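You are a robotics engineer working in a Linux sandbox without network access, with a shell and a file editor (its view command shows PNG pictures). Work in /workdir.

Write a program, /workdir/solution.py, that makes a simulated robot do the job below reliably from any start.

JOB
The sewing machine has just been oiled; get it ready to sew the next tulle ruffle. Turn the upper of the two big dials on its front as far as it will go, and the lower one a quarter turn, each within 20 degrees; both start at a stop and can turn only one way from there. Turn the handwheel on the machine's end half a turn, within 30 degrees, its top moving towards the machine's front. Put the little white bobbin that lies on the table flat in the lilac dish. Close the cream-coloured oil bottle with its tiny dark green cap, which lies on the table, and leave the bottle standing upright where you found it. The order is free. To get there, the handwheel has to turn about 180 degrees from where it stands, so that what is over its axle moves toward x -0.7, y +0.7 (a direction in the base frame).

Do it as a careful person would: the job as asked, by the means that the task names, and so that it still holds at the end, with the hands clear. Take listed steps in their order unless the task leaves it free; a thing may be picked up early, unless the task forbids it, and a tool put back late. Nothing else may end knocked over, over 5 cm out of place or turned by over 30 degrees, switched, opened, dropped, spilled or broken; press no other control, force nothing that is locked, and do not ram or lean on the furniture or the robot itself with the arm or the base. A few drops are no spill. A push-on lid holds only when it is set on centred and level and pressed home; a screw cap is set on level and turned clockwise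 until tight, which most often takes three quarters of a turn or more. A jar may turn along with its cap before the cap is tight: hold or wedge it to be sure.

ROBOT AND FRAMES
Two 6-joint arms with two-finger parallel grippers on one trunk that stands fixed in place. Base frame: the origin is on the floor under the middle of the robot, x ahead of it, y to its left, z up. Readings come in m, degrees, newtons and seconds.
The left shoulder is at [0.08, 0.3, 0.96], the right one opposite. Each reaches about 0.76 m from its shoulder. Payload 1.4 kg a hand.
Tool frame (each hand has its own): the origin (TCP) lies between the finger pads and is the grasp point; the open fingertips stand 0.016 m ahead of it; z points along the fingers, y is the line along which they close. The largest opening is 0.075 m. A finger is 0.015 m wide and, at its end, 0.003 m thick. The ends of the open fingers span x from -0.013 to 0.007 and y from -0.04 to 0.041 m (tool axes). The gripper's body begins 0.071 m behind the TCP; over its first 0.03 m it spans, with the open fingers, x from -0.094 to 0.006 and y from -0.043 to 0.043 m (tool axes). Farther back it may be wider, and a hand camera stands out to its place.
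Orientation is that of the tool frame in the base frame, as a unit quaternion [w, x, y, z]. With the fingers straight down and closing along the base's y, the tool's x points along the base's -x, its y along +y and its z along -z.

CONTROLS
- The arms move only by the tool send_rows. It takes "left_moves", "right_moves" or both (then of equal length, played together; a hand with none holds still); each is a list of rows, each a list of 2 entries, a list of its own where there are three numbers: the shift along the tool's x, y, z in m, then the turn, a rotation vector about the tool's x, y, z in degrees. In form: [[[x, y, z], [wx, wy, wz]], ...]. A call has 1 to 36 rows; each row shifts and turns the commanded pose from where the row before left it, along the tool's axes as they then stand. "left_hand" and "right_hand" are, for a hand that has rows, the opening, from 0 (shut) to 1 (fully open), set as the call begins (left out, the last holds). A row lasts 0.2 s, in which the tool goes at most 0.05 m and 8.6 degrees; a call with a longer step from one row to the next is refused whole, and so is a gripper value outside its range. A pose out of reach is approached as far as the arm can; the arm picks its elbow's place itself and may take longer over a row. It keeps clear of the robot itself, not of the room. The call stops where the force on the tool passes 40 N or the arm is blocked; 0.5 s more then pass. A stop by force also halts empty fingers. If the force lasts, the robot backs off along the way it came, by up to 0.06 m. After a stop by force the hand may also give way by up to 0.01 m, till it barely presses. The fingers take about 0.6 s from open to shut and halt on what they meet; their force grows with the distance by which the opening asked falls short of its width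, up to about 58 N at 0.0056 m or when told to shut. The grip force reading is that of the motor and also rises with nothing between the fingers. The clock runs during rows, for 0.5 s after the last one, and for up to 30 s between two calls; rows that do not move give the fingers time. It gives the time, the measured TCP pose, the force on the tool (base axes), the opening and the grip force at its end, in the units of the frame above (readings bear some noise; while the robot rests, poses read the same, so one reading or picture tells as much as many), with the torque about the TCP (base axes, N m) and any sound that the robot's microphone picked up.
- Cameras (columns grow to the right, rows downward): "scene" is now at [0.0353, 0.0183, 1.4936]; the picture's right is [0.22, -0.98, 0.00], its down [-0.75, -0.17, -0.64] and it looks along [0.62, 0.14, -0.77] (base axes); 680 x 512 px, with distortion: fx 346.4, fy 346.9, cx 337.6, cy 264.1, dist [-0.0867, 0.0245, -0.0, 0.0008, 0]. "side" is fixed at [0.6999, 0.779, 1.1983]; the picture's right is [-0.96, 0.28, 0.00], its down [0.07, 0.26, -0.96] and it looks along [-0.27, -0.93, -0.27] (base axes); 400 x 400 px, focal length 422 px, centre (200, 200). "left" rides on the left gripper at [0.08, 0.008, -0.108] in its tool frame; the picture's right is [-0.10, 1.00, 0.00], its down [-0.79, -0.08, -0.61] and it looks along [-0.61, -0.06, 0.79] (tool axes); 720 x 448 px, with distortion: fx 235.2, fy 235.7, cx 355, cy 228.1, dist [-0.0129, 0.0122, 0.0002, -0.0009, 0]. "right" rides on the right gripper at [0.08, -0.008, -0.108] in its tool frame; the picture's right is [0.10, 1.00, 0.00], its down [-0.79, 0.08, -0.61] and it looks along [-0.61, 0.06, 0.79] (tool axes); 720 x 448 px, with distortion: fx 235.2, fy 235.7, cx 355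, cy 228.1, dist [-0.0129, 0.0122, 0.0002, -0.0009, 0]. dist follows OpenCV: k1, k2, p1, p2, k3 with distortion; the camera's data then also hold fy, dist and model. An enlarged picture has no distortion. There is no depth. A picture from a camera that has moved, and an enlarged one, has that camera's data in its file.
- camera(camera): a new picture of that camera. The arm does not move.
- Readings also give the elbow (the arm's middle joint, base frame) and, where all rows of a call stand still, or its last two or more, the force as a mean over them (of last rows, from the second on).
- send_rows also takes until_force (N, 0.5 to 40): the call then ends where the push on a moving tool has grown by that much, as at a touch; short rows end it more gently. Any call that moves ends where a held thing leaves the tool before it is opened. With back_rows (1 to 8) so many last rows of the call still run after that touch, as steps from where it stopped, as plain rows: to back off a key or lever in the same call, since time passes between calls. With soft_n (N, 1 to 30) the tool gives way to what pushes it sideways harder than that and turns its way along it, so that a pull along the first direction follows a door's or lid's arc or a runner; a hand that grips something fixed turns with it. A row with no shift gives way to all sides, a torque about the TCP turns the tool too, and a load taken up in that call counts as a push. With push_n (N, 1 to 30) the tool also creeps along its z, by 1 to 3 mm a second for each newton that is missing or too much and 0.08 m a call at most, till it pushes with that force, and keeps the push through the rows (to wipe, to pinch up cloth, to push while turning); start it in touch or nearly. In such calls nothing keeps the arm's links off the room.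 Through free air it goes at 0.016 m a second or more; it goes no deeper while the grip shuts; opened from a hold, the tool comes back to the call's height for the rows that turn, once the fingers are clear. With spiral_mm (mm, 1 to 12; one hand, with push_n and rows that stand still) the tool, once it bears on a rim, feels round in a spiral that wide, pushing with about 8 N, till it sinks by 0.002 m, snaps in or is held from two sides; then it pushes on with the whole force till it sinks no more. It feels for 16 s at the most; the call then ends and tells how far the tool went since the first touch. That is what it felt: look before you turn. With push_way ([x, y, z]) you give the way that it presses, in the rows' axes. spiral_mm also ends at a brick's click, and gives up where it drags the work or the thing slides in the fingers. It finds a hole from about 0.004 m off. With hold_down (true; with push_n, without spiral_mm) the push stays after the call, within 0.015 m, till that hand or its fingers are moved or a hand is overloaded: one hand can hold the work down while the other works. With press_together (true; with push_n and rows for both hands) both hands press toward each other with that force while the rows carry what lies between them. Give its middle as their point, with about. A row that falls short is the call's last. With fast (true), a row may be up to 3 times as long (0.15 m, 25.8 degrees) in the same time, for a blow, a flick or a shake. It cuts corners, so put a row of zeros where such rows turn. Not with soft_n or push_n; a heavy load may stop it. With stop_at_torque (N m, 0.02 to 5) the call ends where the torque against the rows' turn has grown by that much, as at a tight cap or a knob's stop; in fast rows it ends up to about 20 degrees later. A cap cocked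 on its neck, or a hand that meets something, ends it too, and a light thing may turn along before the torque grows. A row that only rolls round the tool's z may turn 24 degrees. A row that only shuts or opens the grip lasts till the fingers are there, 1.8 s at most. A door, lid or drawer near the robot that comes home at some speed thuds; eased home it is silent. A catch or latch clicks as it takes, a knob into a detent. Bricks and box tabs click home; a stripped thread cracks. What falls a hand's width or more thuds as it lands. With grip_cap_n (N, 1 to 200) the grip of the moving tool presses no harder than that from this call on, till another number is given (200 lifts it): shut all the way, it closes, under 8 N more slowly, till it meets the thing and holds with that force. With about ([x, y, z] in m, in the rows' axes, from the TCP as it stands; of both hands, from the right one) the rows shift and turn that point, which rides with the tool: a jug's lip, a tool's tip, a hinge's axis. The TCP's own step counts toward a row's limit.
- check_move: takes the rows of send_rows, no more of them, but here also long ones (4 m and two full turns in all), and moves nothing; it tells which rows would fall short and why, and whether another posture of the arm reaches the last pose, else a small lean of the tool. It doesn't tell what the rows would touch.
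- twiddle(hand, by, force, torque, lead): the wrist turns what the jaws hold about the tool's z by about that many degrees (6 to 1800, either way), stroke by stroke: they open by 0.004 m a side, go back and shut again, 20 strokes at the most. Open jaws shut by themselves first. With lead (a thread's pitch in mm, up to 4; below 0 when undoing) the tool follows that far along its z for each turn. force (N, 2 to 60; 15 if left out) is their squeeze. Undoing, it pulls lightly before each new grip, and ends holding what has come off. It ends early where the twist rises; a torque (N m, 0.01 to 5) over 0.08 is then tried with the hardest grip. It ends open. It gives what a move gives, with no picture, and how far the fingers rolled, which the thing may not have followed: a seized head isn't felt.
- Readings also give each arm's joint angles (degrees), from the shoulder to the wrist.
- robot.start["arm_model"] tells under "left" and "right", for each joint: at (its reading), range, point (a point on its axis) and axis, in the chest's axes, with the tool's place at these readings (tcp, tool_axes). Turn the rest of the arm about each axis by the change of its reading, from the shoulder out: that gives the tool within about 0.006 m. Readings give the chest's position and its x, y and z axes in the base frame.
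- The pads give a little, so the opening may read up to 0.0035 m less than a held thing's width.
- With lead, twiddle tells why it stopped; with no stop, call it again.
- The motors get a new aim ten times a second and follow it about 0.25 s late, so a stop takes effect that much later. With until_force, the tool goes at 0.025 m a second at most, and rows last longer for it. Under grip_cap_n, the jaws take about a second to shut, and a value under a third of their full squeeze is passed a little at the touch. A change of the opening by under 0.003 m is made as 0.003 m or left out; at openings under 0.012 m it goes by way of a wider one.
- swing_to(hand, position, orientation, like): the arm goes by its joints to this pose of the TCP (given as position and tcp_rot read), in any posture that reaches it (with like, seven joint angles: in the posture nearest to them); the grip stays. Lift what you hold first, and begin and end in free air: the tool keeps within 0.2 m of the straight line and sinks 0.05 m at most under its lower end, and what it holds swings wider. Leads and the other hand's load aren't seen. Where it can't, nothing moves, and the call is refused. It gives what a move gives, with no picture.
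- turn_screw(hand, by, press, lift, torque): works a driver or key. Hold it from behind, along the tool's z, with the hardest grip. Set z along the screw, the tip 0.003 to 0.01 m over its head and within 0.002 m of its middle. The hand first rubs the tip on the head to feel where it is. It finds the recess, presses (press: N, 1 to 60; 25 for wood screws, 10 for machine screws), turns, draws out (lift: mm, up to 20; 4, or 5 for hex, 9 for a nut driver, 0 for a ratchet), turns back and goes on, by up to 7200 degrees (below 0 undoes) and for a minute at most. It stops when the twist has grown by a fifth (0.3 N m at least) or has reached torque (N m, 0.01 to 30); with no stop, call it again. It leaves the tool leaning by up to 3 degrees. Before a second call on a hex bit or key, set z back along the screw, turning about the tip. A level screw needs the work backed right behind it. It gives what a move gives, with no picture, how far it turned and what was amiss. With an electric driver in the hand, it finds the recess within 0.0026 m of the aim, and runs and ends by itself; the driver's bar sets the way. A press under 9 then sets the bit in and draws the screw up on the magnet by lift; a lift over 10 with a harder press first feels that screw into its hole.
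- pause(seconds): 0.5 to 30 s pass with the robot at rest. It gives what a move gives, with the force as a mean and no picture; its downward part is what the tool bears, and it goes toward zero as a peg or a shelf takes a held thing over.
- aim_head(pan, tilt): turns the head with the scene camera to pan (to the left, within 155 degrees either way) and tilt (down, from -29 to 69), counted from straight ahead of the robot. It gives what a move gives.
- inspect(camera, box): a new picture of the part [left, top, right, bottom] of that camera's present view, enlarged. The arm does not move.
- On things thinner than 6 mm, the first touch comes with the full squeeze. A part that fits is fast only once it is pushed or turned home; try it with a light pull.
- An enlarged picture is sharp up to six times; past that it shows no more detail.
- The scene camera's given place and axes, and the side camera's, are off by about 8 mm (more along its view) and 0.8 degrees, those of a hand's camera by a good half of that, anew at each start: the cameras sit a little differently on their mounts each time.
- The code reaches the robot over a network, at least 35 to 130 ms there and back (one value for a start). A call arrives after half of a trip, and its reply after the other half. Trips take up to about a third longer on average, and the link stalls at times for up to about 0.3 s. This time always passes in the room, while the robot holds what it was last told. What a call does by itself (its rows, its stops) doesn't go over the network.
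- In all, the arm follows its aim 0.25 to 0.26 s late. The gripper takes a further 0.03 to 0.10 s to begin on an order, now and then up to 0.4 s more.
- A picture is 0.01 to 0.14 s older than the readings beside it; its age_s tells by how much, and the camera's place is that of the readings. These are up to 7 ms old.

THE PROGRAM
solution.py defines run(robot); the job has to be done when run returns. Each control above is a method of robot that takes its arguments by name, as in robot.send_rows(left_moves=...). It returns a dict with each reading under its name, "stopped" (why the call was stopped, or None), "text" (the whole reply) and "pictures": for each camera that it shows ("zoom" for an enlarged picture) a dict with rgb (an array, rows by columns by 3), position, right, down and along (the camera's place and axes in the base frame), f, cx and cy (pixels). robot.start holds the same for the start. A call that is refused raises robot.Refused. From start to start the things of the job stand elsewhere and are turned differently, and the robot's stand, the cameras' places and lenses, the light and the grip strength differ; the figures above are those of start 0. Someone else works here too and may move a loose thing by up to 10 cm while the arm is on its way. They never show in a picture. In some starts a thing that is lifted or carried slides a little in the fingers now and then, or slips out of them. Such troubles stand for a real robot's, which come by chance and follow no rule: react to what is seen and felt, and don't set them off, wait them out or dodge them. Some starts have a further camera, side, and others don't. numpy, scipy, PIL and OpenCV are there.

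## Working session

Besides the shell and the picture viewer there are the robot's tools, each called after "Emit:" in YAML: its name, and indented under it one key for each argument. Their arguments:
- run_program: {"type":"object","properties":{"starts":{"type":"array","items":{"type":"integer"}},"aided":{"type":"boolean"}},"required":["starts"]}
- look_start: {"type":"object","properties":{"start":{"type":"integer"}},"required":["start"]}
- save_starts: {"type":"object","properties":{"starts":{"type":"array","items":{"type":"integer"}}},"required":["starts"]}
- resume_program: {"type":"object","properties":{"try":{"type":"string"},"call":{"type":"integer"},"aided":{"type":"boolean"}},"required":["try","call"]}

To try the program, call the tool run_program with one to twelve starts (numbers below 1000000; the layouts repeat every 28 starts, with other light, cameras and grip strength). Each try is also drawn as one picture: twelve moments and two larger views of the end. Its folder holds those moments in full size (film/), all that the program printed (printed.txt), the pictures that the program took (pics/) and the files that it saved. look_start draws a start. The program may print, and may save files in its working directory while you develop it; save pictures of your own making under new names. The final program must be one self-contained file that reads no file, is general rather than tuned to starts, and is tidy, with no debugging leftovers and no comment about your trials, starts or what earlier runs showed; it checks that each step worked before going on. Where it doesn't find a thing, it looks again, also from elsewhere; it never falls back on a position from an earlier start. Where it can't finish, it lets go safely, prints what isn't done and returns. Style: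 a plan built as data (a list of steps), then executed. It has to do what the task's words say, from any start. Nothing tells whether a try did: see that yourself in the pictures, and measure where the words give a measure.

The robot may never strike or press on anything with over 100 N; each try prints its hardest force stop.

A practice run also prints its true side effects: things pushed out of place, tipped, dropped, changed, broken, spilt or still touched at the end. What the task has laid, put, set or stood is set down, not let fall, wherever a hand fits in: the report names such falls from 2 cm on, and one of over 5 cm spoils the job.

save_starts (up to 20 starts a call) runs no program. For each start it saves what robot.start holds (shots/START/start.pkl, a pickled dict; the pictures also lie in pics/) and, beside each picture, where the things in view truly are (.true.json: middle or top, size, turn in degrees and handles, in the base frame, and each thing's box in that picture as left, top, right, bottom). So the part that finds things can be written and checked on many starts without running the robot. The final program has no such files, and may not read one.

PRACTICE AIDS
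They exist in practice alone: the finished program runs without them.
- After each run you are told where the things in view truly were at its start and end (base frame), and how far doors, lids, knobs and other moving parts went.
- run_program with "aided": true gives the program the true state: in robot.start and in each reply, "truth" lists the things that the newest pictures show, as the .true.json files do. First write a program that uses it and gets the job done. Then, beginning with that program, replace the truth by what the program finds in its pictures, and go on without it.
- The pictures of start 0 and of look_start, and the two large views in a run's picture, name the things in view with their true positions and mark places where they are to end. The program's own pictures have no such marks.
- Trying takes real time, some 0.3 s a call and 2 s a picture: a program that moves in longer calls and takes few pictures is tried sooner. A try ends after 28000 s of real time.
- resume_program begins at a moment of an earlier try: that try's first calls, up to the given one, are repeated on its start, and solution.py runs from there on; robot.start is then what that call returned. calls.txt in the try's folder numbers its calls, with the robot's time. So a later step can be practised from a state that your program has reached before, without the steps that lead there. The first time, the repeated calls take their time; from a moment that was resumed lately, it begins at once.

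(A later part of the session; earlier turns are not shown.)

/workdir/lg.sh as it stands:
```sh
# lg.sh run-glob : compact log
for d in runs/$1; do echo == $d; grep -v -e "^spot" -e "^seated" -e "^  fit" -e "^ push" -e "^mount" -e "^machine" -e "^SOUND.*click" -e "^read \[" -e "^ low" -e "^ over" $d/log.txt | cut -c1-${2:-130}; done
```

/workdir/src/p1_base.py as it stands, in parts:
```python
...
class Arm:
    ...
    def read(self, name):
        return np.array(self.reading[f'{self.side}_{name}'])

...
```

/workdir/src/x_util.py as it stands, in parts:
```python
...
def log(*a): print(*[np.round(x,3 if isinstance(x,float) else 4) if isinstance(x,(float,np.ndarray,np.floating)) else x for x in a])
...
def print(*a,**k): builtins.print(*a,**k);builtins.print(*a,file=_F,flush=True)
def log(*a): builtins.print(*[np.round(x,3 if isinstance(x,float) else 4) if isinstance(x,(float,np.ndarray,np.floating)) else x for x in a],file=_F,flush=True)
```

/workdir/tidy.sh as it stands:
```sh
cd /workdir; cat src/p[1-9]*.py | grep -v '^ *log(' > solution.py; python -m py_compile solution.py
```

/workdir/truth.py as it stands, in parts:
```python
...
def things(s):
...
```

Emit:
run_program:
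  starts: [164,165,162,166]

```text
start 164: the program ran to its end; ended at 667 s after 408 calls; force stops 0; side effects: none; picture: runs/037_start164/film.png
truly, at the start (base frame, m): stitch length dial middle [0.772, 0.103, 0.971], turned to 0.0 degrees (shut 0.0, open 180.0); stitch pattern dial middle [0.77, 0.101, 0.873], turned to 0.0 degrees (shut 0.0, open 180.0); handwheel middle [0.769, -0.012, 0.964], turned to 0.0 degrees (shut 0.0, open 360.0); wound bobbin middle [0.327, 0.046, 0.756], turned -137.0 degrees; lilac dish top [0.412, 0.149, 0.754], turned -35.0 degrees; machine oil bottle middle [0.43, -0.007, 0.818], turned -85.0 degrees; lilac dish middle [0.412, 0.149, 0.761], turned -35.0 degrees; starch spray bottle middle [0.627, -0.172, 0.865], turned 173.0 degrees; starch spray trigger middle [0.63, -0.15, 0.94], turned to -0.0 degrees (shut 0.0, open 22.0); gathered tulle ruffle middle [0.681, 0.338, 0.78], its own corners [[0.586, 0.308, 0.751], [0.715, 0.427, 0.786], [0.722, 0.435, 0.812], [0.605, 0.328, 0.816]], 44% lying open; starch spray bottle middle [0.709, -0.169, 0.865], turned 177.0 degrees; starch spray trigger middle [0.71, -0.148, 0.94], turned to -0.0 degrees (shut 0.0, open 22.0); sewing machine plug middle [0.272, 0.06, 0.668], turned -45.0 degrees; oil bottle cap middle [0.665, -0.085, 0.757], turned -135.0 degrees; flowered saucer middle [0.639, 0.029, 0.764], turned -135.0 degrees; power switch middle [0.746, 0.027, 0.861], turned to 14.0 degrees (shut -14.0, open 14.0)
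truly, at the end (base frame, m): stitch length dial middle [0.773, 0.103, 0.971], turned to 180.0 degrees (shut 0.0, open 180.0); stitch pattern dial middle [0.77, 0.101, 0.873], turned to 89.9 degrees (shut 0.0, open 180.0); handwheel middle [0.769, -0.012, 0.964], turned to 183.0 degrees (shut 0.0, open 360.0); wound bobbin middle [0.41, 0.15, 0.76], turned -93.0 degrees; lilac dish top [0.412, 0.149, 0.754], turned -35.0 degrees; machine oil bottle middle [0.427, -0.009, 0.818], turned -85.0 degrees; starch spray trigger middle [0.63, -0.15, 0.94], turned to -0.0 degrees (shut 0.0, open 22.0); starch spray bottle middle [0.627, -0.172, 0.865], turned 173.0 degrees; starch spray trigger middle [0.71, -0.148, 0.94], turned to -0.0 degrees (shut 0.0, open 22.0); oil bottle cap middle [0.427, -0.009, 0.883], turned -92.0 degrees; starch spray bottle middle [0.709, -0.169, 0.865], turned 177.0 degrees
truly, parts that move: stitch length dial turns from 0 (shut) to 180 (open) degrees: 0 at the start, 0 to 180 on the way, 180 at the end; stitch pattern dial turns from 0 (shut) to 180 (open) degrees: 0 at the start, 0 to 89.9 on the way, 89.9 at the end; handwheel turns from 0 (shut) to 360 (open) degrees: 0 at the start, 0 to 211.4 on the way, 183 at the end; starch spray trigger turns from 0 (shut) to 22 (open) degrees: -0 at the start, -0 to -0 on the way, -0 at the end; starch spray trigger turns from 0 (shut) to 22 (open) degrees: -0 at the start, -0 to -0 on the way, -0 at the end; power switch turns from -14 (shut) to 14 (open) degrees: 14 at the start, 14 to 14 on the way, 14 at the end; speed slider slides from 22 (shut) to 44 (open) mm: 22 at the start, 22 to 22 on the way, 22 at the end; bobbin winder slides from 0 (shut) to 8 (open) mm: 0 at the start, 0 to 0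 on the way, 0 at the end

start 165: the program ran to its end; ended at 551 s after 327 calls; force stops 0; side effects: none; picture: runs/037_start165/film.png
truly, at the start (base frame, m): stitch length dial middle [0.772, 0.103, 0.971], turned to 0.0 degrees (shut 0.0, open 180.0); stitch pattern dial middle [0.77, 0.101, 0.873], turned to 0.0 degrees (shut 0.0, open 180.0); handwheel middle [0.769, -0.012, 0.964], turned to 0.0 degrees (shut 0.0, open 360.0); wound bobbin middle [0.346, 0.103, 0.756], turned -83.0 degrees; lilac dish top [0.424, 0.198, 0.754], turned 110.0 degrees; machine oil bottle middle [0.438, 0.025, 0.818], turned 155.0 degrees; lilac dish middle [0.424, 0.198, 0.761], turned 110.0 degrees; starch spray bottle middle [0.627, -0.172, 0.865], turned 173.0 degrees; starch spray trigger middle [0.63, -0.15, 0.94], turned to -0.0 degrees (shut 0.0, open 22.0); gathered tulle ruffle middle [0.681, 0.338, 0.78], its own corners [[0.586, 0.308, 0.751], [0.715, 0.427, 0.786], [0.722, 0.435, 0.812], [0.605, 0.328, 0.816]], 44% lying open; starch spray bottle middle [0.709, -0.169, 0.865], turned 177.0 degrees; starch spray trigger middle [0.71, -0.148, 0.94], turned to -0.0 degrees (shut 0.0, open 22.0); sewing machine plug middle [0.272, 0.06, 0.668], turned -45.0 degrees; oil bottle cap middle [0.665, -0.085, 0.757], turned -135.0 degrees; flowered saucer middle [0.639, 0.029, 0.764], turned -135.0 degrees; power switch middle [0.746, 0.027, 0.861], turned to 14.0 degrees (shut -14.0, open 14.0)
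truly, at the end (base frame, m): stitch length dial middle [0.772, 0.103, 0.971], turned to 180.0 degrees (shut 0.0, open 180.0); stitch pattern dial middle [0.77, 0.101, 0.873], turned to 90.0 degrees (shut 0.0, open 180.0); handwheel middle [0.769, -0.012, 0.964], turned to 189.1 degrees (shut 0.0, open 360.0); wound bobbin middle [0.422, 0.197, 0.76], turned -107.0 degrees; lilac dish top [0.424, 0.198, 0.754], turned 110.0 degrees; machine oil bottle middle [0.434, 0.029, 0.818], turned 154.0 degrees; starch spray trigger middle [0.63, -0.15, 0.94], turned to -0.0 degrees (shut 0.0, open 22.0); starch spray bottle middle [0.627, -0.172, 0.865], turned 173.0 degrees; starch spray trigger middle [0.71, -0.148, 0.94], turned to -0.0 degrees (shut 0.0, open 22.0); starch spray bottle middle [0.709, -0.169, 0.865], turned 177.0 degrees; oil bottle cap middle [0.434, 0.029, 0.883], turned -67.0 degrees; tulle roll middle [0.615, -0.742, 1.22], turned -135.0 degrees
truly, parts that move: stitch length dial turns from 0 (shut) to 180 (open) degrees: 0 at the start, 0 to 180 on the way, 180 at the end; stitch pattern dial turns from 0 (shut) to 180 (open) degrees: 0 at the start, 0 to 90.4 on the way, 90 at the end; handwheel turns from 0 (shut) to 360 (open) degrees: 0 at the start, -0.1 to 189.1 on the way, 189.1 at the end; starch spray trigger turns from 0 (shut) to 22 (open) degrees: -0 at the start, -0 to -0 on the way, -0 at the end; starch spray trigger turns from 0 (shut) to 22 (open) degrees: -0 at the start, -0 to -0 on the way, -0 at the end; power switch turns from -14 (shut) to 14 (open) degrees: 14 at the start, 14 to 14 on the way, 14 at the end; bobbin winder slides from 0 (shut) to 8 (open) mm: 0 at the start, 0 to 0 on the way, 0 at the end; speed slider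 slides from 22 (shut) to 44 (open) mm: 22 at the start, 22 to 22 on the way, 22 at the end

start 162: the program ran to its end; ended at 466 s after 286 calls; force stops 0; side effects: none; picture: runs/037_start162/film.png
truly, at the start (base frame, m): stitch length dial middle [0.666, 0.138, 0.971], turned to 0.0 degrees (shut 0.0, open 180.0); stitch pattern dial middle [0.664, 0.137, 0.873], turned to 0.0 degrees (shut 0.0, open 180.0); handwheel middle [0.663, 0.024, 0.964], turned to 0.0 degrees (shut 0.0, open 360.0); wound bobbin middle [0.246, 0.042, 0.756], turned -166.0 degrees; lilac dish top [0.377, 0.168, 0.754], turned -101.0 degrees; machine oil bottle middle [0.435, -0.039, 0.818], turned -90.0 degrees; lilac dish middle [0.377, 0.168, 0.761], turned -101.0 degrees; starch spray bottle middle [0.521, -0.136, 0.865], turned 173.0 degrees; gathered tulle ruffle middle [0.575, 0.373, 0.78], its own corners [[0.48, 0.344, 0.751], [0.609, 0.463, 0.786], [0.616, 0.47, 0.812], [0.499, 0.363, 0.816]], 44% lying open; starch spray trigger middle [0.524, -0.115, 0.94], turned to -0.0 degrees (shut 0.0, open 22.0); starch spray bottle middle [0.603, -0.134, 0.865], turned 177.0 degrees; starch spray trigger middle [0.604, -0.112, 0.94], turned to -0.0 degrees (shut 0.0, open 22.0); flowered saucer middle [0.533, 0.064, 0.764], turned -135.0 degrees; oil bottle cap middle [0.559, -0.049, 0.757], turned -135.0 degrees; power switch middle [0.64, 0.063, 0.861], turned to 14.0 degrees (shut -14.0, open 14.0); bobbin winder middle [0.676, 0.085, 1.029], slid to 0.0 (shut 0.0, open 0.008)
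truly, at the end (base frame, m): stitch length dial middle [0.666, 0.138, 0.971], turned to 179.8 degrees (shut 0.0, open 180.0); stitch pattern dial middle [0.664, 0.137, 0.873], turned to 89.9 degrees (shut 0.0, open 180.0); handwheel middle [0.663, 0.024, 0.964], turned to 183.8 degrees (shut 0.0, open 360.0); wound bobbin middle [0.376, 0.167, 0.76], turned -131.0 degrees; lilac dish top [0.377, 0.168, 0.754], turned -101.0 degrees; machine oil bottle middle [0.433, -0.039, 0.818], turned -89.0 degrees; starch spray trigger middle [0.524, -0.115, 0.94], turned to -0.0 degrees (shut 0.0, open 22.0); starch spray bottle middle [0.521, -0.136, 0.865], turned 173.0 degrees; starch spray trigger middle [0.604, -0.112, 0.94], turned to -0.0 degrees (shut 0.0, open 22.0); tulle roll middle [0.509, -0.707, 1.22], turned -135.0 degrees; starch spray bottle middle [0.603, -0.134, 0.865], turned 177.0 degrees; oil bottle cap middle [0.433, -0.039, 0.883], turned 170.0 degrees
truly, parts that move: stitch length dial turns from 0 (shut) to 180 (open) degrees: 0 at the start, 0 to 179.8 on the way, 179.8 at the end; stitch pattern dial turns from 0 (shut) to 180 (open) degrees: 0 at the start, 0 to 89.9 on the way, 89.9 at the end; handwheel turns from 0 (shut) to 360 (open) degrees: 0 at the start, 0 to 183.8 on the way, 183.8 at the end; starch spray trigger turns from 0 (shut) to 22 (open) degrees: -0 at the start, -0 to -0 on the way, -0 at the end; starch spray trigger turns from 0 (shut) to 22 (open) degrees: -0 at the start, -0 to -0 on the way, -0 at the end; power switch turns from -14 (shut) to 14 (open) degrees: 14 at the start, 14 to 14 on the way, 14 at the end; bobbin winder slides from 0 (shut) to 8 (open) mm: 0 at the start, 0 to 0 on the way, 0 at the end; starch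 spray trigger turns from 0 (shut) to 22 (open) degrees: -0 at the start, -0 to -0 on the way, -0 at the end

start 166: the program ran to its end; ended at 484 s after 281 calls; force stops 0; side effects: none; picture: runs/037_start166/film.png
truly, at the start (base frame, m): stitch length dial middle [0.596, 0.138, 0.971], turned to 0.0 degrees (shut 0.0, open 180.0); stitch pattern dial middle [0.593, 0.137, 0.873], turned to 0.0 degrees (shut 0.0, open 180.0); handwheel middle [0.592, 0.024, 0.964], turned to 0.0 degrees (shut 0.0, open 360.0); wound bobbin middle [0.215, 0.011, 0.756], turned 55.0 degrees; lilac dish top [0.222, 0.161, 0.754], turned -71.0 degrees; machine oil bottle middle [0.31, -0.076, 0.818], turned 147.0 degrees; starch spray bottle middle [0.451, -0.136, 0.865], turned 173.0 degrees; gathered tulle ruffle middle [0.504, 0.373, 0.78], its own corners [[0.41, 0.344, 0.751], [0.538, 0.463, 0.786], [0.546, 0.47, 0.812], [0.429, 0.363, 0.816]], 44% lying open; starch spray trigger middle [0.453, -0.115, 0.94], turned to -0.0 degrees (shut 0.0, open 22.0); starch spray bottle middle [0.532, -0.134, 0.865], turned 177.0 degrees; starch spray trigger middle [0.534, -0.112, 0.94], turned to -0.0 degrees (shut 0.0, open 22.0); lilac dish middle [0.222, 0.161, 0.761], turned -71.0 degrees; flowered saucer middle [0.462, 0.064, 0.764], turned -135.0 degrees; power switch middle [0.569, 0.063, 0.861], turned to 14.0 degrees (shut -14.0, open 14.0); oil bottle cap middle [0.488, -0.049, 0.757], turned -135.0 degrees; speed slider middle [0.696, 0.23, 0.959], slid to 0.022 (shut 0.022, open 0.044)
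truly, at the end (base frame, m): stitch length dial middle [0.596, 0.138, 0.971], turned to 179.8 degrees (shut 0.0, open 180.0); stitch pattern dial middle [0.593, 0.137, 0.873], turned to 89.8 degrees (shut 0.0, open 180.0); handwheel middle [0.592, 0.024, 0.964], turned to 180.4 degrees (shut 0.0, open 360.0); wound bobbin middle [0.22, 0.161, 0.76], turned -51.0 degrees; lilac dish top [0.222, 0.161, 0.754], turned -71.0 degrees; machine oil bottle middle [0.31, -0.075, 0.818], turned 147.0 degrees; starch spray trigger middle [0.453, -0.115, 0.94], turned to -0.0 degrees (shut 0.0, open 22.0); starch spray trigger middle [0.534, -0.112, 0.94], turned to -0.0 degrees (shut 0.0, open 22.0); starch spray bottle middle [0.451, -0.136, 0.865], turned 173.0 degrees; starch spray bottle middle [0.532, -0.134, 0.865], turned 177.0 degrees; tulle roll middle [0.438, -0.707, 1.22], turned -135.0 degrees; oil bottle cap middle [0.31, -0.075, 0.883], turned -115.0 degrees; gathered tulle ruffle middle [0.504, 0.373, 0.78], its own corners [[0.409, 0.343, 0.751], [0.538, 0.463, 0.786], [0.545, 0.47, 0.812], [0.428, 0.363, 0.816]], 44% lying open
truly, parts that move: stitch length dial turns from 0 (shut) to 180 (open) degrees: 0 at the start, 0 to 179.8 on the way, 179.8 at the end; stitch pattern dial turns from 0 (shut) to 180 (open) degrees: 0 at the start, 0 to 90.4 on the way, 89.8 at the end; handwheel turns from 0 (shut) to 360 (open) degrees: 0 at the start, -0.2 to 180.4 on the way, 180.4 at the end; starch spray trigger turns from 0 (shut) to 22 (open) degrees: -0 at the start, -0 to -0 on the way, -0 at the end; starch spray trigger turns from 0 (shut) to 22 (open) degrees: -0 at the start, -0 to -0 on the way, -0 at the end; power switch turns from -14 (shut) to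 14 (open) degrees: 14 at the start, 14 to 14 on the way, 14 at the end; speed slider slides from 22 (shut) to 44 (open) mm: 22 at the start, 22 to 22 on the way, 22 at the end; bobbin winder slides from 0 (shut) to 8 (open) mm: 0 at the start, 0 to 0 on the way, 0 at the end
```

```bash
cd /workdir && cat > t61.py <<'E'
import glob,numpy as np,truth
for r in sorted(glob.glob('runs/02[6-9]*')+glob.glob('runs/03*')):
    if not glob.glob(r+'/log.txt'): continue
    s=int(r.split('start')[1]);T=truth.things(s%28);L=open(r+'/log.txt').read().split('\n')
    tr={'bobbin':np.array(T['wound bobbin']['centre'][:2]),'cap':np.array(T['handwheel']['centre'][:2])+[-.104,-.073]}
    o=[]
    for n,p in tr.items():
        d=[np.linalg.norm(np.array(l.split('[')[1].split(']')[0].split(),float)[:2]-p) for l in L if l.startswith('spot '+n) and float(l.split()[-2])>=.45]
        o.append(round(max(d)*1000) if d else -1)
    held=[np.array(l.split('[')[2].split(']')[0].split(),float)-np.array(l.split('[')[1].split(']')[0].split(),float) for l in L if l.startswith(' held')]
    print(s,o,round(max([np.linalg.norm(h) for h in held]+[0]),1),end=' | ')
E
python t61.py; echo; sh lg.sh 037_start164 90 | grep "^handwheel\|^ in\|^read hand\|^ turned" | sed -n '7,$p' | awk '{printf "%s; ", $0} END{print ""}' | sed 's/  */ /g' | cut -c1-2200
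```

```text
112 [8, 12] 2.5 | 114 [39, 6] 4.8 | 115 [13, 17] 6.3 | 88 [12, 14] 2.2 | 89 [13, 11] 2.0 | 92 [2, 5] 0.7 | 93 [9, 11] 2.1 | 94 [6, 5] 1.5 | 95 [1, 2] 1.9 | 96 [11, 11] 1.2 | 97 [3, 8] 1.5 | 98 [20, 20] 1.3 | 98 [-1, -1] 0 | 98 [-1, -1] 0 | 98 [-1, -1] 0 | 105 [3, 7] 1.9 | 110 [7, 10] 1.8 | 111 [21, 24] 1.5 | 126 [27, 9] 1.5 | 100 [12, 12] 2.1 | 101 [7, 15] 1.1 | 139 [14, 10] 2.2 | 99 [16, 21] 2.1 | 160 [3, 4] 0.7 | 150 [6, 6] 1.9 | 160 [3, 3] 1.5 | 163 [3, 6] 1.8 | 164 [8, 14] 2.1 | 162 [3, 3] 2.8 | 164 [8, 14] 4.3 | 165 [8, 12] 1.1 | 166 [12, 10] 1.4 | 
 in [9.9 4. 2.7] [-11. 3.3 0.7]; in [13.5 5. 4.5] [-6.5 3.3 1.4]; turned 90.0 81.94 0.007 [14.3 0.5 -5.6] [-6.8 6.7 0.6]; read handwheel 2.0 0.7934 08_read; handwheel left 211.302 25.0 [ 0.766 0. -0.6428] [ 0.766 0. -0.6428]; in [ 1.3 1.6 -1.4] [-9.9 5.1 0.3]; turned 25.0 25.084 0.073 [ 0.4 3.1 -4.7] [-16.1 7.3 1.9]; handwheel left 207.277 20.0 [ 0.766 -0. -0.6428] [ 0.766 0. -0.6428]; in [ 1.1 1.7 -1.5] [-12.2 5.3 0.5]; turned 20.0 20.04 0.073 [ 1.1 3.2 -3.7] [-18.4 8.5 1.2]; handwheel left 207.687 25.0 [ 0.766 0. -0.6428] [ 0.766 0. -0.6428]; in [ 1.8 1.8 -1.4] [-8.9 4.5 0.1]; turned 25.0 25.538 0.074 [ 0.9 3.1 -4.4] [-21.6 9.8 1.6]; handwheel left 206.99 20.0 [ 0.766 -0. -0.6428] [ 0.766 0. -0.6428]; in [ 1.3 1.2 -1.2] [-9.3 3.5 0.7]; turned 20.0 19.875 0.074 [ 1.4 2.8 -3.7] [-20.6 9.1 2.4]; handwheel left 207.412 20.0 [ 0.766 -0. -0.6428] [ 0.766 0. -0.6428]; in [ 0.9 0.9 -0.7] [-1.8 0.1 -0.1]; turned 20.0 20.094 0.074 [ 1.4 3. -3.6] [-18.8 9.3 2.4]; handwheel left 207.473 20.0 [ 0.766 -0. -0.6428] [ 0.766 0. -0.6428]; in [ 1. 1.5 -1.2] [-8.6 3.4 0.7]; turned 20.0 20.922 0.074 [ 0.8 2.7 -3.7] [-19.5 7.9 1.4]; handwheel left 207.031 20.0 [ 0.766 -0. -0.6428] [ 0.766 0. -0.6428]; in [ 0.7 1.1 -1.2] [-10.4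 3.8 0.4]; turned 20.0 20.212 0.074 [ 0.8 2.5 -3.8] [-16.5 7.4 1.4]; handwheel left 207.439 20.0 [ 0.766 -0. -0.6428] [ 0.766 0. -0.6428]; in [ 0.3 0.8 -1.1] [-9.1 4.5 1.2]; turned 20.0 19.767 0.074 [ 0.7 2.3 -3.7] [-16.3 7.7 2.1]; handwheel left 199.875 10.0 [ 0.7071 -0. -0.7071] [ 0.7071 -0. -0.7071]; in [ 2.2 1.3 -0.9] [-11. 5.5 1.1]; turned 10.0 9.13 0.074 [ 2.4 1.6 -2. ] [-2.6 1.8 -0.7]; read handwheel 211.0 0.9246 21_read; handwheel right 218.875 -29.0 [-0.7071 -0. -0.7071] [-0.7071 -0. -0.7071]; in [-0.4 0.5 -0.8] [-9. -3.4 2.7]; turned -29.0 -28.251 0.074 [ 0.7 4.1 -0.7] [ 3.4 2.1 -1.5]; read handwheel 182.0 0.8774 26_read; read handwheel 181.0 0.8423 68_read; 
```

```bash
cd /workdir && sh tidy.sh && python scan.py && awk 'length>120{print NR": "length}' solution.py; rm -rf old/src_e; cp -r src old/src_e; cp solution.py old/final_e.py; python -c "
for s in (731204,48817,902355,265099,513946,77713): print(s,s%28)"
```

```text
unused def run
undefined set()
731204 12
48817 13
902355 27
265099 23
513946 6
77713 13
```

Emit:
run_program:
  starts: [731204,48817,902355,265099,513946,77713]

```text
start 731204: the program ran to its end; ended at 490 s after 285 calls; force stops 0; side effects: none; picture: runs/038_start731204/film.png
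truly, at the start (base frame, m): stitch length dial middle [0.631, 0.174, 0.971], turned to 0.0 degrees (shut 0.0, open 180.0); stitch pattern dial middle [0.628, 0.172, 0.873], turned to 0.0 degrees (shut 0.0, open 180.0); handwheel middle [0.628, 0.059, 0.964], turned to 0.0 degrees (shut 0.0, open 360.0); wound bobbin middle [0.356, 0.221, 0.756], turned -173.0 degrees; lilac dish top [0.281, 0.184, 0.754], turned 165.0 degrees; machine oil bottle middle [0.322, -0.039, 0.818], turned -53.0 degrees; lilac dish middle [0.281, 0.184, 0.761], turned 165.0 degrees; gathered tulle ruffle middle [0.54, 0.408, 0.78], its own corners [[0.445, 0.379, 0.751], [0.574, 0.498, 0.786], [0.581, 0.505, 0.812], [0.464, 0.399, 0.816]], 44% lying open; starch spray bottle middle [0.486, -0.101, 0.865], turned 173.0 degrees; starch spray trigger middle [0.489, -0.079, 0.94], turned to -0.0 degrees (shut 0.0, open 22.0); flowered saucer middle [0.498, 0.1, 0.764], turned -135.0 degrees; starch spray bottle middle [0.568, -0.099, 0.865], turned 177.0 degrees; starch spray trigger middle [0.569, -0.077, 0.94], turned to -0.0 degrees (shut 0.0, open 22.0); power switch middle [0.604, 0.098, 0.861], turned to 14.0 degrees (shut -14.0, open 14.0); bobbin winder middle [0.64, 0.121, 1.029], slid to 0.0 (shut 0.0, open 0.008); oil bottle cap middle [0.523, -0.014, 0.757], turned -135.0 degrees
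truly, at the end (base frame, m): stitch length dial middle [0.631, 0.174, 0.971], turned to 179.7 degrees (shut 0.0, open 180.0); stitch pattern dial middle [0.628, 0.172, 0.873], turned to 90.0 degrees (shut 0.0, open 180.0); handwheel middle [0.628, 0.059, 0.964], turned to 181.6 degrees (shut 0.0, open 360.0); wound bobbin middle [0.278, 0.186, 0.76], turned 168.0 degrees; lilac dish top [0.281, 0.184, 0.754], turned 165.0 degrees; machine oil bottle middle [0.317, -0.038, 0.818], turned -51.0 degrees; starch spray trigger middle [0.489, -0.079, 0.94], turned to -0.0 degrees (shut 0.0, open 22.0); tulle roll middle [0.474, -0.672, 1.22], turned -135.0 degrees; starch spray trigger middle [0.569, -0.077, 0.94], turned to -0.0 degrees (shut 0.0, open 22.0); starch spray bottle middle [0.486, -0.101, 0.865], turned 173.0 degrees; starch spray bottle middle [0.568, -0.099, 0.865], turned 177.0 degrees; oil bottle cap middle [0.317, -0.038, 0.883], turned -157.0 degrees; tulle roll middle [0.417, -0.771, 1.22], turned -135.0 degrees; gathered tulle ruffle middle [0.54, 0.408, 0.78], its own corners [[0.444, 0.379, 0.751], [0.574, 0.498, 0.786], [0.581, 0.505, 0.812], [0.464, 0.398, 0.816]], 44% lying open
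truly, parts that move: stitch length dial turns from 0 (shut) to 180 (open) degrees: 0 at the start, 0 to 179.7 on the way, 179.7 at the end; stitch pattern dial turns from 0 (shut) to 180 (open) degrees: 0 at the start, 0 to 90.1 on the way, 90 at the end; handwheel turns from 0 (shut) to 360 (open) degrees: 0 at the start, 0 to 181.6 on the way, 181.6 at the end; starch spray trigger turns from 0 (shut) to 22 (open) degrees: -0 at the start, -0 to -0 on the way, -0 at the end; starch spray trigger turns from 0 (shut) to 22 (open) degrees: -0 at the start, -0 to -0 on the way, -0 at the end; power switch turns from -14 (shut) to 14 (open) degrees: 14 at the start, 14 to 14 on the way, 14 at the end; bobbin winder slides from 0 (shut) to 8 (open) mm: 0 at the start, 0 to 0 on the way, 0 at the end; winder shaft turns from 0 (shut) to 360 (open) degrees: -0 at the start, -0 to -0 on the way, -0 at the end

start 48817: the program ran to its end; ended at 528 s after 317 calls; force stops 0; side effects: none; picture: runs/038_start48817/film.png
truly, at the start (base frame, m): stitch length dial middle [0.666, 0.138, 0.971], turned to 0.0 degrees (shut 0.0, open 180.0); stitch pattern dial middle [0.664, 0.137, 0.873], turned to 0.0 degrees (shut 0.0, open 180.0); handwheel middle [0.663, 0.024, 0.964], turned to 0.0 degrees (shut 0.0, open 360.0); wound bobbin middle [0.366, 0.206, 0.756], turned 120.0 degrees; lilac dish top [0.264, 0.1, 0.754], turned -147.0 degrees; machine oil bottle middle [0.468, -0.027, 0.818], turned 130.0 degrees; starch spray bottle middle [0.521, -0.136, 0.865], turned 173.0 degrees; gathered tulle ruffle middle [0.575, 0.373, 0.78], its own corners [[0.48, 0.344, 0.751], [0.609, 0.463, 0.786], [0.616, 0.47, 0.812], [0.499, 0.363, 0.816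]], 44% lying open; starch spray trigger middle [0.524, -0.115, 0.94], turned to -0.0 degrees (shut 0.0, open 22.0); starch spray bottle middle [0.603, -0.134, 0.865], turned 177.0 degrees; lilac dish middle [0.264, 0.1, 0.761], turned -147.0 degrees; starch spray trigger middle [0.604, -0.112, 0.94], turned to -0.0 degrees (shut 0.0, open 22.0); flowered saucer middle [0.533, 0.064, 0.764], turned -135.0 degrees; oil bottle cap middle [0.559, -0.049, 0.757], turned -135.0 degrees; power switch middle [0.64, 0.063, 0.861], turned to 14.0 degrees (shut -14.0, open 14.0); bobbin winder middle [0.676, 0.085, 1.029], slid to 0.0 (shut 0.0, open 0.008)
truly, at the end (base frame, m): stitch length dial middle [0.666, 0.138, 0.971], turned to 179.8 degrees (shut 0.0, open 180.0); stitch pattern dial middle [0.664, 0.137, 0.873], turned to 90.0 degrees (shut 0.0, open 180.0); handwheel middle [0.663, 0.024, 0.964], turned to 182.8 degrees (shut 0.0, open 360.0); wound bobbin middle [0.261, 0.1, 0.76], turned 77.0 degrees; lilac dish top [0.264, 0.1, 0.754], turned -147.0 degrees; machine oil bottle middle [0.466, -0.033, 0.818], turned 130.0 degrees; starch spray trigger middle [0.524, -0.115, 0.94], turned to -0.0 degrees (shut 0.0, open 22.0); starch spray trigger middle [0.604, -0.112, 0.94], turned to -0.0 degrees (shut 0.0, open 22.0); starch spray bottle middle [0.521, -0.136, 0.865], turned 173.0 degrees; tulle roll middle [0.509, -0.707, 1.22], turned -135.0 degrees; starch spray bottle middle [0.603, -0.134, 0.865], turned 177.0 degrees; oil bottle cap middle [0.466, -0.033, 0.883], turned 57.0 degrees
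truly, parts that move: stitch length dial turns from 0 (shut) to 180 (open) degrees: 0 at the start, 0 to 179.8 on the way, 179.8 at the end; stitch pattern dial turns from 0 (shut) to 180 (open) degrees: 0 at the start, 0 to 90 on the way, 90 at the end; handwheel turns from 0 (shut) to 360 (open) degrees: 0 at the start, 0 to 182.8 on the way, 182.8 at the end; starch spray trigger turns from 0 (shut) to 22 (open) degrees: -0 at the start, -0 to -0 on the way, -0 at the end; starch spray trigger turns from 0 (shut) to 22 (open) degrees: -0 at the start, -0 to -0 on the way, -0 at the end; power switch turns from -14 (shut) to 14 (open) degrees: 14 at the start, 14 to 14 on the way, 14 at the end; bobbin winder slides from 0 (shut) to 8 (open) mm: 0 at the start, 0 to 0 on the way, 0 at the end; starch spray trigger turns from 0 (shut) to 22 (open) degrees: -0 at the start, -0 to -0 on the way, -0 at the end

start 902355: the program ran to its end; ended at 500 s after 292 calls; force stops 0; side effects: none; picture: runs/038_start902355/film.png
truly, at the start (base frame, m): stitch length dial middle [0.596, 0.138, 0.971], turned to 0.0 degrees (shut 0.0, open 180.0); stitch pattern dial middle [0.593, 0.137, 0.873], turned to 0.0 degrees (shut 0.0, open 180.0); handwheel middle [0.592, 0.024, 0.964], turned to 0.0 degrees (shut 0.0, open 360.0); wound bobbin middle [0.18, 0.134, 0.756], turned -133.0 degrees; lilac dish top [0.242, 0.216, 0.754], turned 135.0 degrees; machine oil bottle middle [0.333, -0.104, 0.818], turned -96.0 degrees; starch spray bottle middle [0.451, -0.136, 0.865], turned 173.0 degrees; gathered tulle ruffle middle [0.504, 0.373, 0.78], its own corners [[0.41, 0.344, 0.751], [0.538, 0.463, 0.786], [0.546, 0.47, 0.812], [0.429, 0.363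, 0.816]], 44% lying open; starch spray trigger middle [0.453, -0.115, 0.94], turned to -0.0 degrees (shut 0.0, open 22.0); starch spray bottle middle [0.532, -0.134, 0.865], turned 177.0 degrees; lilac dish middle [0.242, 0.216, 0.761], turned 135.0 degrees; starch spray trigger middle [0.534, -0.112, 0.94], turned to -0.0 degrees (shut 0.0, open 22.0); sewing pin middle [0.446, 0.065, 0.758], turned 38.0 degrees; flowered saucer middle [0.462, 0.064, 0.764], turned -135.0 degrees; power switch middle [0.569, 0.063, 0.861], turned to 14.0 degrees (shut -14.0, open 14.0); oil bottle cap middle [0.488, -0.049, 0.757], turned -135.0 degrees
truly, at the end (base frame, m): stitch length dial middle [0.596, 0.138, 0.971], turned to 179.6 degrees (shut 0.0, open 180.0); stitch pattern dial middle [0.593, 0.137, 0.873], turned to 89.8 degrees (shut 0.0, open 180.0); handwheel middle [0.592, 0.024, 0.964], turned to 182.3 degrees (shut 0.0, open 360.0); wound bobbin middle [0.239, 0.218, 0.76], turned -157.0 degrees; lilac dish top [0.242, 0.216, 0.754], turned 135.0 degrees; machine oil bottle middle [0.331, -0.101, 0.818], turned -94.0 degrees; starch spray trigger middle [0.453, -0.115, 0.94], turned to -0.0 degrees (shut 0.0, open 22.0); starch spray trigger middle [0.534, -0.112, 0.94], turned to -0.0 degrees (shut 0.0, open 22.0); starch spray bottle middle [0.451, -0.136, 0.865], turned 173.0 degrees; oil bottle cap middle [0.331, -0.101, 0.883], turned -163.0 degrees; starch spray bottle middle [0.532, -0.134, 0.865], turned 177.0 degrees; tulle roll middle [0.438, -0.707, 1.22], turned -135.0 degrees; gathered tulle ruffle middle [0.504, 0.373, 0.78], its own corners [[0.409, 0.343, 0.751], [0.538, 0.463, 0.786], [0.545, 0.47, 0.812], [0.428, 0.363, 0.816]], 44% lying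 open
truly, parts that move: stitch length dial turns from 0 (shut) to 180 (open) degrees: 0 at the start, 0 to 179.6 on the way, 179.6 at the end; stitch pattern dial turns from 0 (shut) to 180 (open) degrees: 0 at the start, 0 to 90 on the way, 89.8 at the end; handwheel turns from 0 (shut) to 360 (open) degrees: 0 at the start, -0.2 to 182.3 on the way, 182.3 at the end; starch spray trigger turns from 0 (shut) to 22 (open) degrees: -0 at the start, -0 to -0 on the way, -0 at the end; starch spray trigger turns from 0 (shut) to 22 (open) degrees: -0 at the start, -0 to -0 on the way, -0 at the end; power switch turns from -14 (shut) to 14 (open) degrees: 14 at the start, 14 to 14 on the way, 14 at the end; bobbin winder slides from 0 (shut) to 8 (open) mm: 0 at the start, 0 to 0 on the way, 0 at the end; speed slider slides from 22 (shut) to 44 (open) mm: 22 at the start, 22 to 22 on the way, 22 at the end

start 265099: the program ran to its end; ended at 562 s after 328 calls; force stops 0; side effects: none; picture: runs/038_start265099/film.png
truly, at the start (base frame, m): stitch length dial middle [0.772, 0.103, 0.971], turned to 0.0 degrees (shut 0.0, open 180.0); stitch pattern dial middle [0.77, 0.101, 0.873], turned to 0.0 degrees (shut 0.0, open 180.0); handwheel middle [0.769, -0.012, 0.964], turned to 0.0 degrees (shut 0.0, open 360.0); wound bobbin middle [0.417, 0.085, 0.756], turned -8.0 degrees; lilac dish top [0.457, 0.173, 0.754], turned -60.0 degrees; machine oil bottle middle [0.385, -0.029, 0.818], turned -16.0 degrees; lilac dish middle [0.457, 0.173, 0.761], turned -60.0 degrees; starch spray bottle middle [0.627, -0.172, 0.865], turned 173.0 degrees; starch spray trigger middle [0.63, -0.15, 0.94], turned to -0.0 degrees (shut 0.0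, open 22.0); gathered tulle ruffle middle [0.681, 0.338, 0.78], its own corners [[0.586, 0.308, 0.751], [0.715, 0.427, 0.786], [0.722, 0.435, 0.812], [0.605, 0.328, 0.816]], 44% lying open; starch spray bottle middle [0.709, -0.169, 0.865], turned 177.0 degrees; sewing machine plug middle [0.272, 0.06, 0.668], turned -45.0 degrees; starch spray trigger middle [0.71, -0.148, 0.94], turned to -0.0 degrees (shut 0.0, open 22.0); oil bottle cap middle [0.665, -0.085, 0.757], turned -135.0 degrees; flowered saucer middle [0.639, 0.029, 0.764], turned -135.0 degrees; power switch middle [0.746, 0.027, 0.861], turned to 14.0 degrees (shut -14.0, open 14.0)
truly, at the end (base frame, m): stitch length dial middle [0.772, 0.103, 0.971], turned to 179.9 degrees (shut 0.0, open 180.0); stitch pattern dial middle [0.77, 0.101, 0.873], turned to 90.1 degrees (shut 0.0, open 180.0); handwheel middle [0.769, -0.012, 0.964], turned to 187.6 degrees (shut 0.0, open 360.0); wound bobbin middle [0.457, 0.174, 0.76], turned 3.0 degrees; lilac dish top [0.457, 0.173, 0.754], turned -60.0 degrees; machine oil bottle middle [0.384, -0.031, 0.818], turned -16.0 degrees; starch spray trigger middle [0.63, -0.15, 0.94], turned to -0.0 degrees (shut 0.0, open 22.0); starch spray bottle middle [0.627, -0.172, 0.865], turned 173.0 degrees; oil bottle cap middle [0.384, -0.031, 0.883], turned -77.0 degrees; starch spray trigger middle [0.71, -0.148, 0.94], turned to -0.0 degrees (shut 0.0, open 22.0); starch spray bottle middle [0.709, -0.169, 0.865], turned 177.0 degrees; tulle roll middle [0.615, -0.742, 1.22], turned -135.0 degrees
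truly, parts that move: stitch length dial turns from 0 (shut) to 180 (open) degrees: 0 at the start, 0 to 179.9 on the way, 179.9 at the end; stitch pattern dial turns from 0 (shut) to 180 (open) degrees: 0 at the start, 0 to 90.7 on the way, 90.1 at the end; handwheel turns from 0 (shut) to 360 (open) degrees: 0 at the start, -0.1 to 187.6 on the way, 187.6 at the end; starch spray trigger turns from 0 (shut) to 22 (open) degrees: -0 at the start, -0 to -0 on the way, -0 at the end; starch spray trigger turns from 0 (shut) to 22 (open) degrees: -0 at the start, -0 to -0 on the way, -0 at the end; power switch turns from -14 (shut) to 14 (open) degrees: 14 at the start, 14 to 14 on the way, 14 at the end; starch spray trigger turns from 0 (shut) to 22 (open) degrees: -0 at the start, -0 to -0 on the way, -0 at the end; bobbin winder slides from 0 (shut) to 8 (open) mm: 0 at the start, 0 to 0 on the way, 0 at the end

start 513946: the program ran to its end; ended at 526 s after 321 calls; force stops 0; side effects: none; picture: runs/038_start513946/film.png
truly, at the start (base frame, m): stitch length dial middle [0.772, 0.103, 0.971], turned to 0.0 degrees (shut 0.0, open 180.0); stitch pattern dial middle [0.77, 0.101, 0.873], turned to 0.0 degrees (shut 0.0, open 180.0); handwheel middle [0.769, -0.012, 0.964], turned to 0.0 degrees (shut 0.0, open 360.0); wound bobbin middle [0.364, 0.083, 0.756], turned 170.0 degrees; lilac dish top [0.434, 0.129, 0.754], turned -44.0 degrees; machine oil bottle middle [0.507, -0.11, 0.818], turned 78.0 degrees; lilac dish middle [0.434, 0.129, 0.761], turned -44.0 degrees; starch spray bottle middle [0.627, -0.172, 0.865], turned 173.0 degrees; starch spray trigger middle [0.63, -0.15, 0.94], turned to -0.0 degrees (shut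 0.0, open 22.0); gathered tulle ruffle middle [0.681, 0.338, 0.78], its own corners [[0.586, 0.308, 0.751], [0.715, 0.427, 0.786], [0.722, 0.435, 0.812], [0.605, 0.328, 0.816]], 44% lying open; starch spray bottle middle [0.709, -0.169, 0.865], turned 177.0 degrees; starch spray trigger middle [0.71, -0.148, 0.94], turned to -0.0 degrees (shut 0.0, open 22.0); sewing machine plug middle [0.272, 0.06, 0.668], turned -45.0 degrees; oil bottle cap middle [0.665, -0.085, 0.757], turned -135.0 degrees; flowered saucer middle [0.639, 0.029, 0.764], turned -135.0 degrees; power switch middle [0.746, 0.027, 0.861], turned to 14.0 degrees (shut -14.0, open 14.0)
truly, at the end (base frame, m): stitch length dial middle [0.772, 0.103, 0.971], turned to 179.9 degrees (shut 0.0, open 180.0); stitch pattern dial middle [0.77, 0.101, 0.873], turned to 90.0 degrees (shut 0.0, open 180.0); handwheel middle [0.769, -0.012, 0.964], turned to 176.1 degrees (shut 0.0, open 360.0); wound bobbin middle [0.434, 0.129, 0.76], turned -120.0 degrees; lilac dish top [0.434, 0.129, 0.754], turned -44.0 degrees; machine oil bottle middle [0.505, -0.115, 0.818], turned 77.0 degrees; starch spray trigger middle [0.63, -0.15, 0.94], turned to -0.0 degrees (shut 0.0, open 22.0); oil bottle cap middle [0.505, -0.115, 0.883], turned -98.0 degrees; starch spray bottle middle [0.627, -0.172, 0.865], turned 173.0 degrees; starch spray trigger middle [0.71, -0.148, 0.94], turned to -0.0 degrees (shut 0.0, open 22.0); starch spray bottle middle [0.709, -0.169, 0.865], turned 177.0 degrees; tulle roll middle [0.615, -0.742, 1.22], turned -135.0 degrees
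truly, parts that move: stitch length dial turns from 0 (shut) to 180 (open) degrees: 0 at the start, 0 to 179.9 on the way, 179.9 at the end; stitch pattern dial turns from 0 (shut) to 180 (open) degrees: 0 at the start, 0 to 90 on the way, 90 at the end; handwheel turns from 0 (shut) to 360 (open) degrees: 0 at the start, 0 to 176.1 on the way, 176.1 at the end; starch spray trigger turns from 0 (shut) to 22 (open) degrees: -0 at the start, -0 to -0 on the way, -0 at the end; starch spray trigger turns from 0 (shut) to 22 (open) degrees: -0 at the start, -0 to -0 on the way, -0 at the end; power switch turns from -14 (shut) to 14 (open) degrees: 14 at the start, 14 to 14 on the way, 14 at the end; bobbin winder slides from 0 (shut) to 8 (open) mm: 0 at the start, 0 to 0 on the way, 0 at the end; winder shaft turns from 0 (shut) to 360 (open) degrees: -0 at the start, -0 to -0 on the way, -0 at the end

start 77713: the program ran to its end; ended at 502 s after 303 calls; force stops 0; side effects: none; picture: runs/038_start77713/film.png
truly, at the start (base frame, m): stitch length dial middle [0.666, 0.138, 0.971], turned to 0.0 degrees (shut 0.0, open 180.0); stitch pattern dial middle [0.664, 0.137, 0.873], turned to 0.0 degrees (shut 0.0, open 180.0); handwheel middle [0.663, 0.024, 0.964], turned to 0.0 degrees (shut 0.0, open 360.0); wound bobbin middle [0.366, 0.206, 0.756], turned 120.0 degrees; lilac dish top [0.264, 0.1, 0.754], turned -147.0 degrees; machine oil bottle middle [0.468, -0.027, 0.818], turned 130.0 degrees; starch spray bottle middle [0.521, -0.136, 0.865], turned 173.0 degrees; gathered tulle ruffle middle [0.575, 0.373, 0.78], its own corners [[0.48, 0.344, 0.751], [0.609, 0.463, 0.786], [0.616, 0.47, 0.812], [0.499, 0.363, 0.816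]], 44% lying open; starch spray trigger middle [0.524, -0.115, 0.94], turned to -0.0 degrees (shut 0.0, open 22.0); starch spray bottle middle [0.603, -0.134, 0.865], turned 177.0 degrees; lilac dish middle [0.264, 0.1, 0.761], turned -147.0 degrees; starch spray trigger middle [0.604, -0.112, 0.94], turned to -0.0 degrees (shut 0.0, open 22.0); flowered saucer middle [0.533, 0.064, 0.764], turned -135.0 degrees; oil bottle cap middle [0.559, -0.049, 0.757], turned -135.0 degrees; power switch middle [0.64, 0.063, 0.861], turned to 14.0 degrees (shut -14.0, open 14.0); bobbin winder middle [0.676, 0.085, 1.029], slid to 0.0 (shut 0.0, open 0.008)
truly, at the end (base frame, m): stitch length dial middle [0.666, 0.138, 0.971], turned to 179.8 degrees (shut 0.0, open 180.0); stitch pattern dial middle [0.664, 0.137, 0.873], turned to 90.0 degrees (shut 0.0, open 180.0); handwheel middle [0.663, 0.024, 0.964], turned to 179.0 degrees (shut 0.0, open 360.0); wound bobbin middle [0.261, 0.102, 0.76], turned 95.0 degrees; lilac dish top [0.264, 0.1, 0.754], turned -147.0 degrees; machine oil bottle middle [0.464, -0.031, 0.818], turned 130.0 degrees; starch spray trigger middle [0.524, -0.115, 0.94], turned to -0.0 degrees (shut 0.0, open 22.0); starch spray bottle middle [0.521, -0.136, 0.865], turned 173.0 degrees; starch spray trigger middle [0.604, -0.112, 0.94], turned to -0.0 degrees (shut 0.0, open 22.0); tulle roll middle [0.509, -0.707, 1.22], turned -135.0 degrees; starch spray bottle middle [0.603, -0.134, 0.865], turned 177.0 degrees; oil bottle cap middle [0.464, -0.031, 0.883], turned -92.0 degrees
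truly, parts that move: stitch length dial turns from 0 (shut) to 180 (open) degrees: 0 at the start, 0 to 179.8 on the way, 179.8 at the end; stitch pattern dial turns from 0 (shut) to 180 (open) degrees: 0 at the start, 0 to 90.6 on the way, 90 at the end; handwheel turns from 0 (shut) to 360 (open) degrees: 0 at the start, 0 to 179 on the way, 179 at the end; starch spray trigger turns from 0 (shut) to 22 (open) degrees: -0 at the start, -0 to -0 on the way, -0 at the end; starch spray trigger turns from 0 (shut) to 22 (open) degrees: -0 at the start, -0 to -0 on the way, -0 at the end; power switch turns from -14 (shut) to 14 (open) degrees: 14 at the start, 14 to 14 on the way, 14 at the end; bobbin winder slides from 0 (shut) to 8 (open) mm: 0 at the start, 0 to 0 on the way, 0 at the end; starch spray trigger turns from 0 (shut) to 22 (open) degrees: -0 at the start, -0 to -0 on the way, -0 at the end
```

```bash
cd /workdir && cmp solution.py old/final_e.py && echo same && wc solution.py && python scan.py; ls runs | tail -3
```

```text
same
 1677  9524 80352 solution.py
unused def run
undefined set()
038_start731204
038_start77713
038_start902355
```

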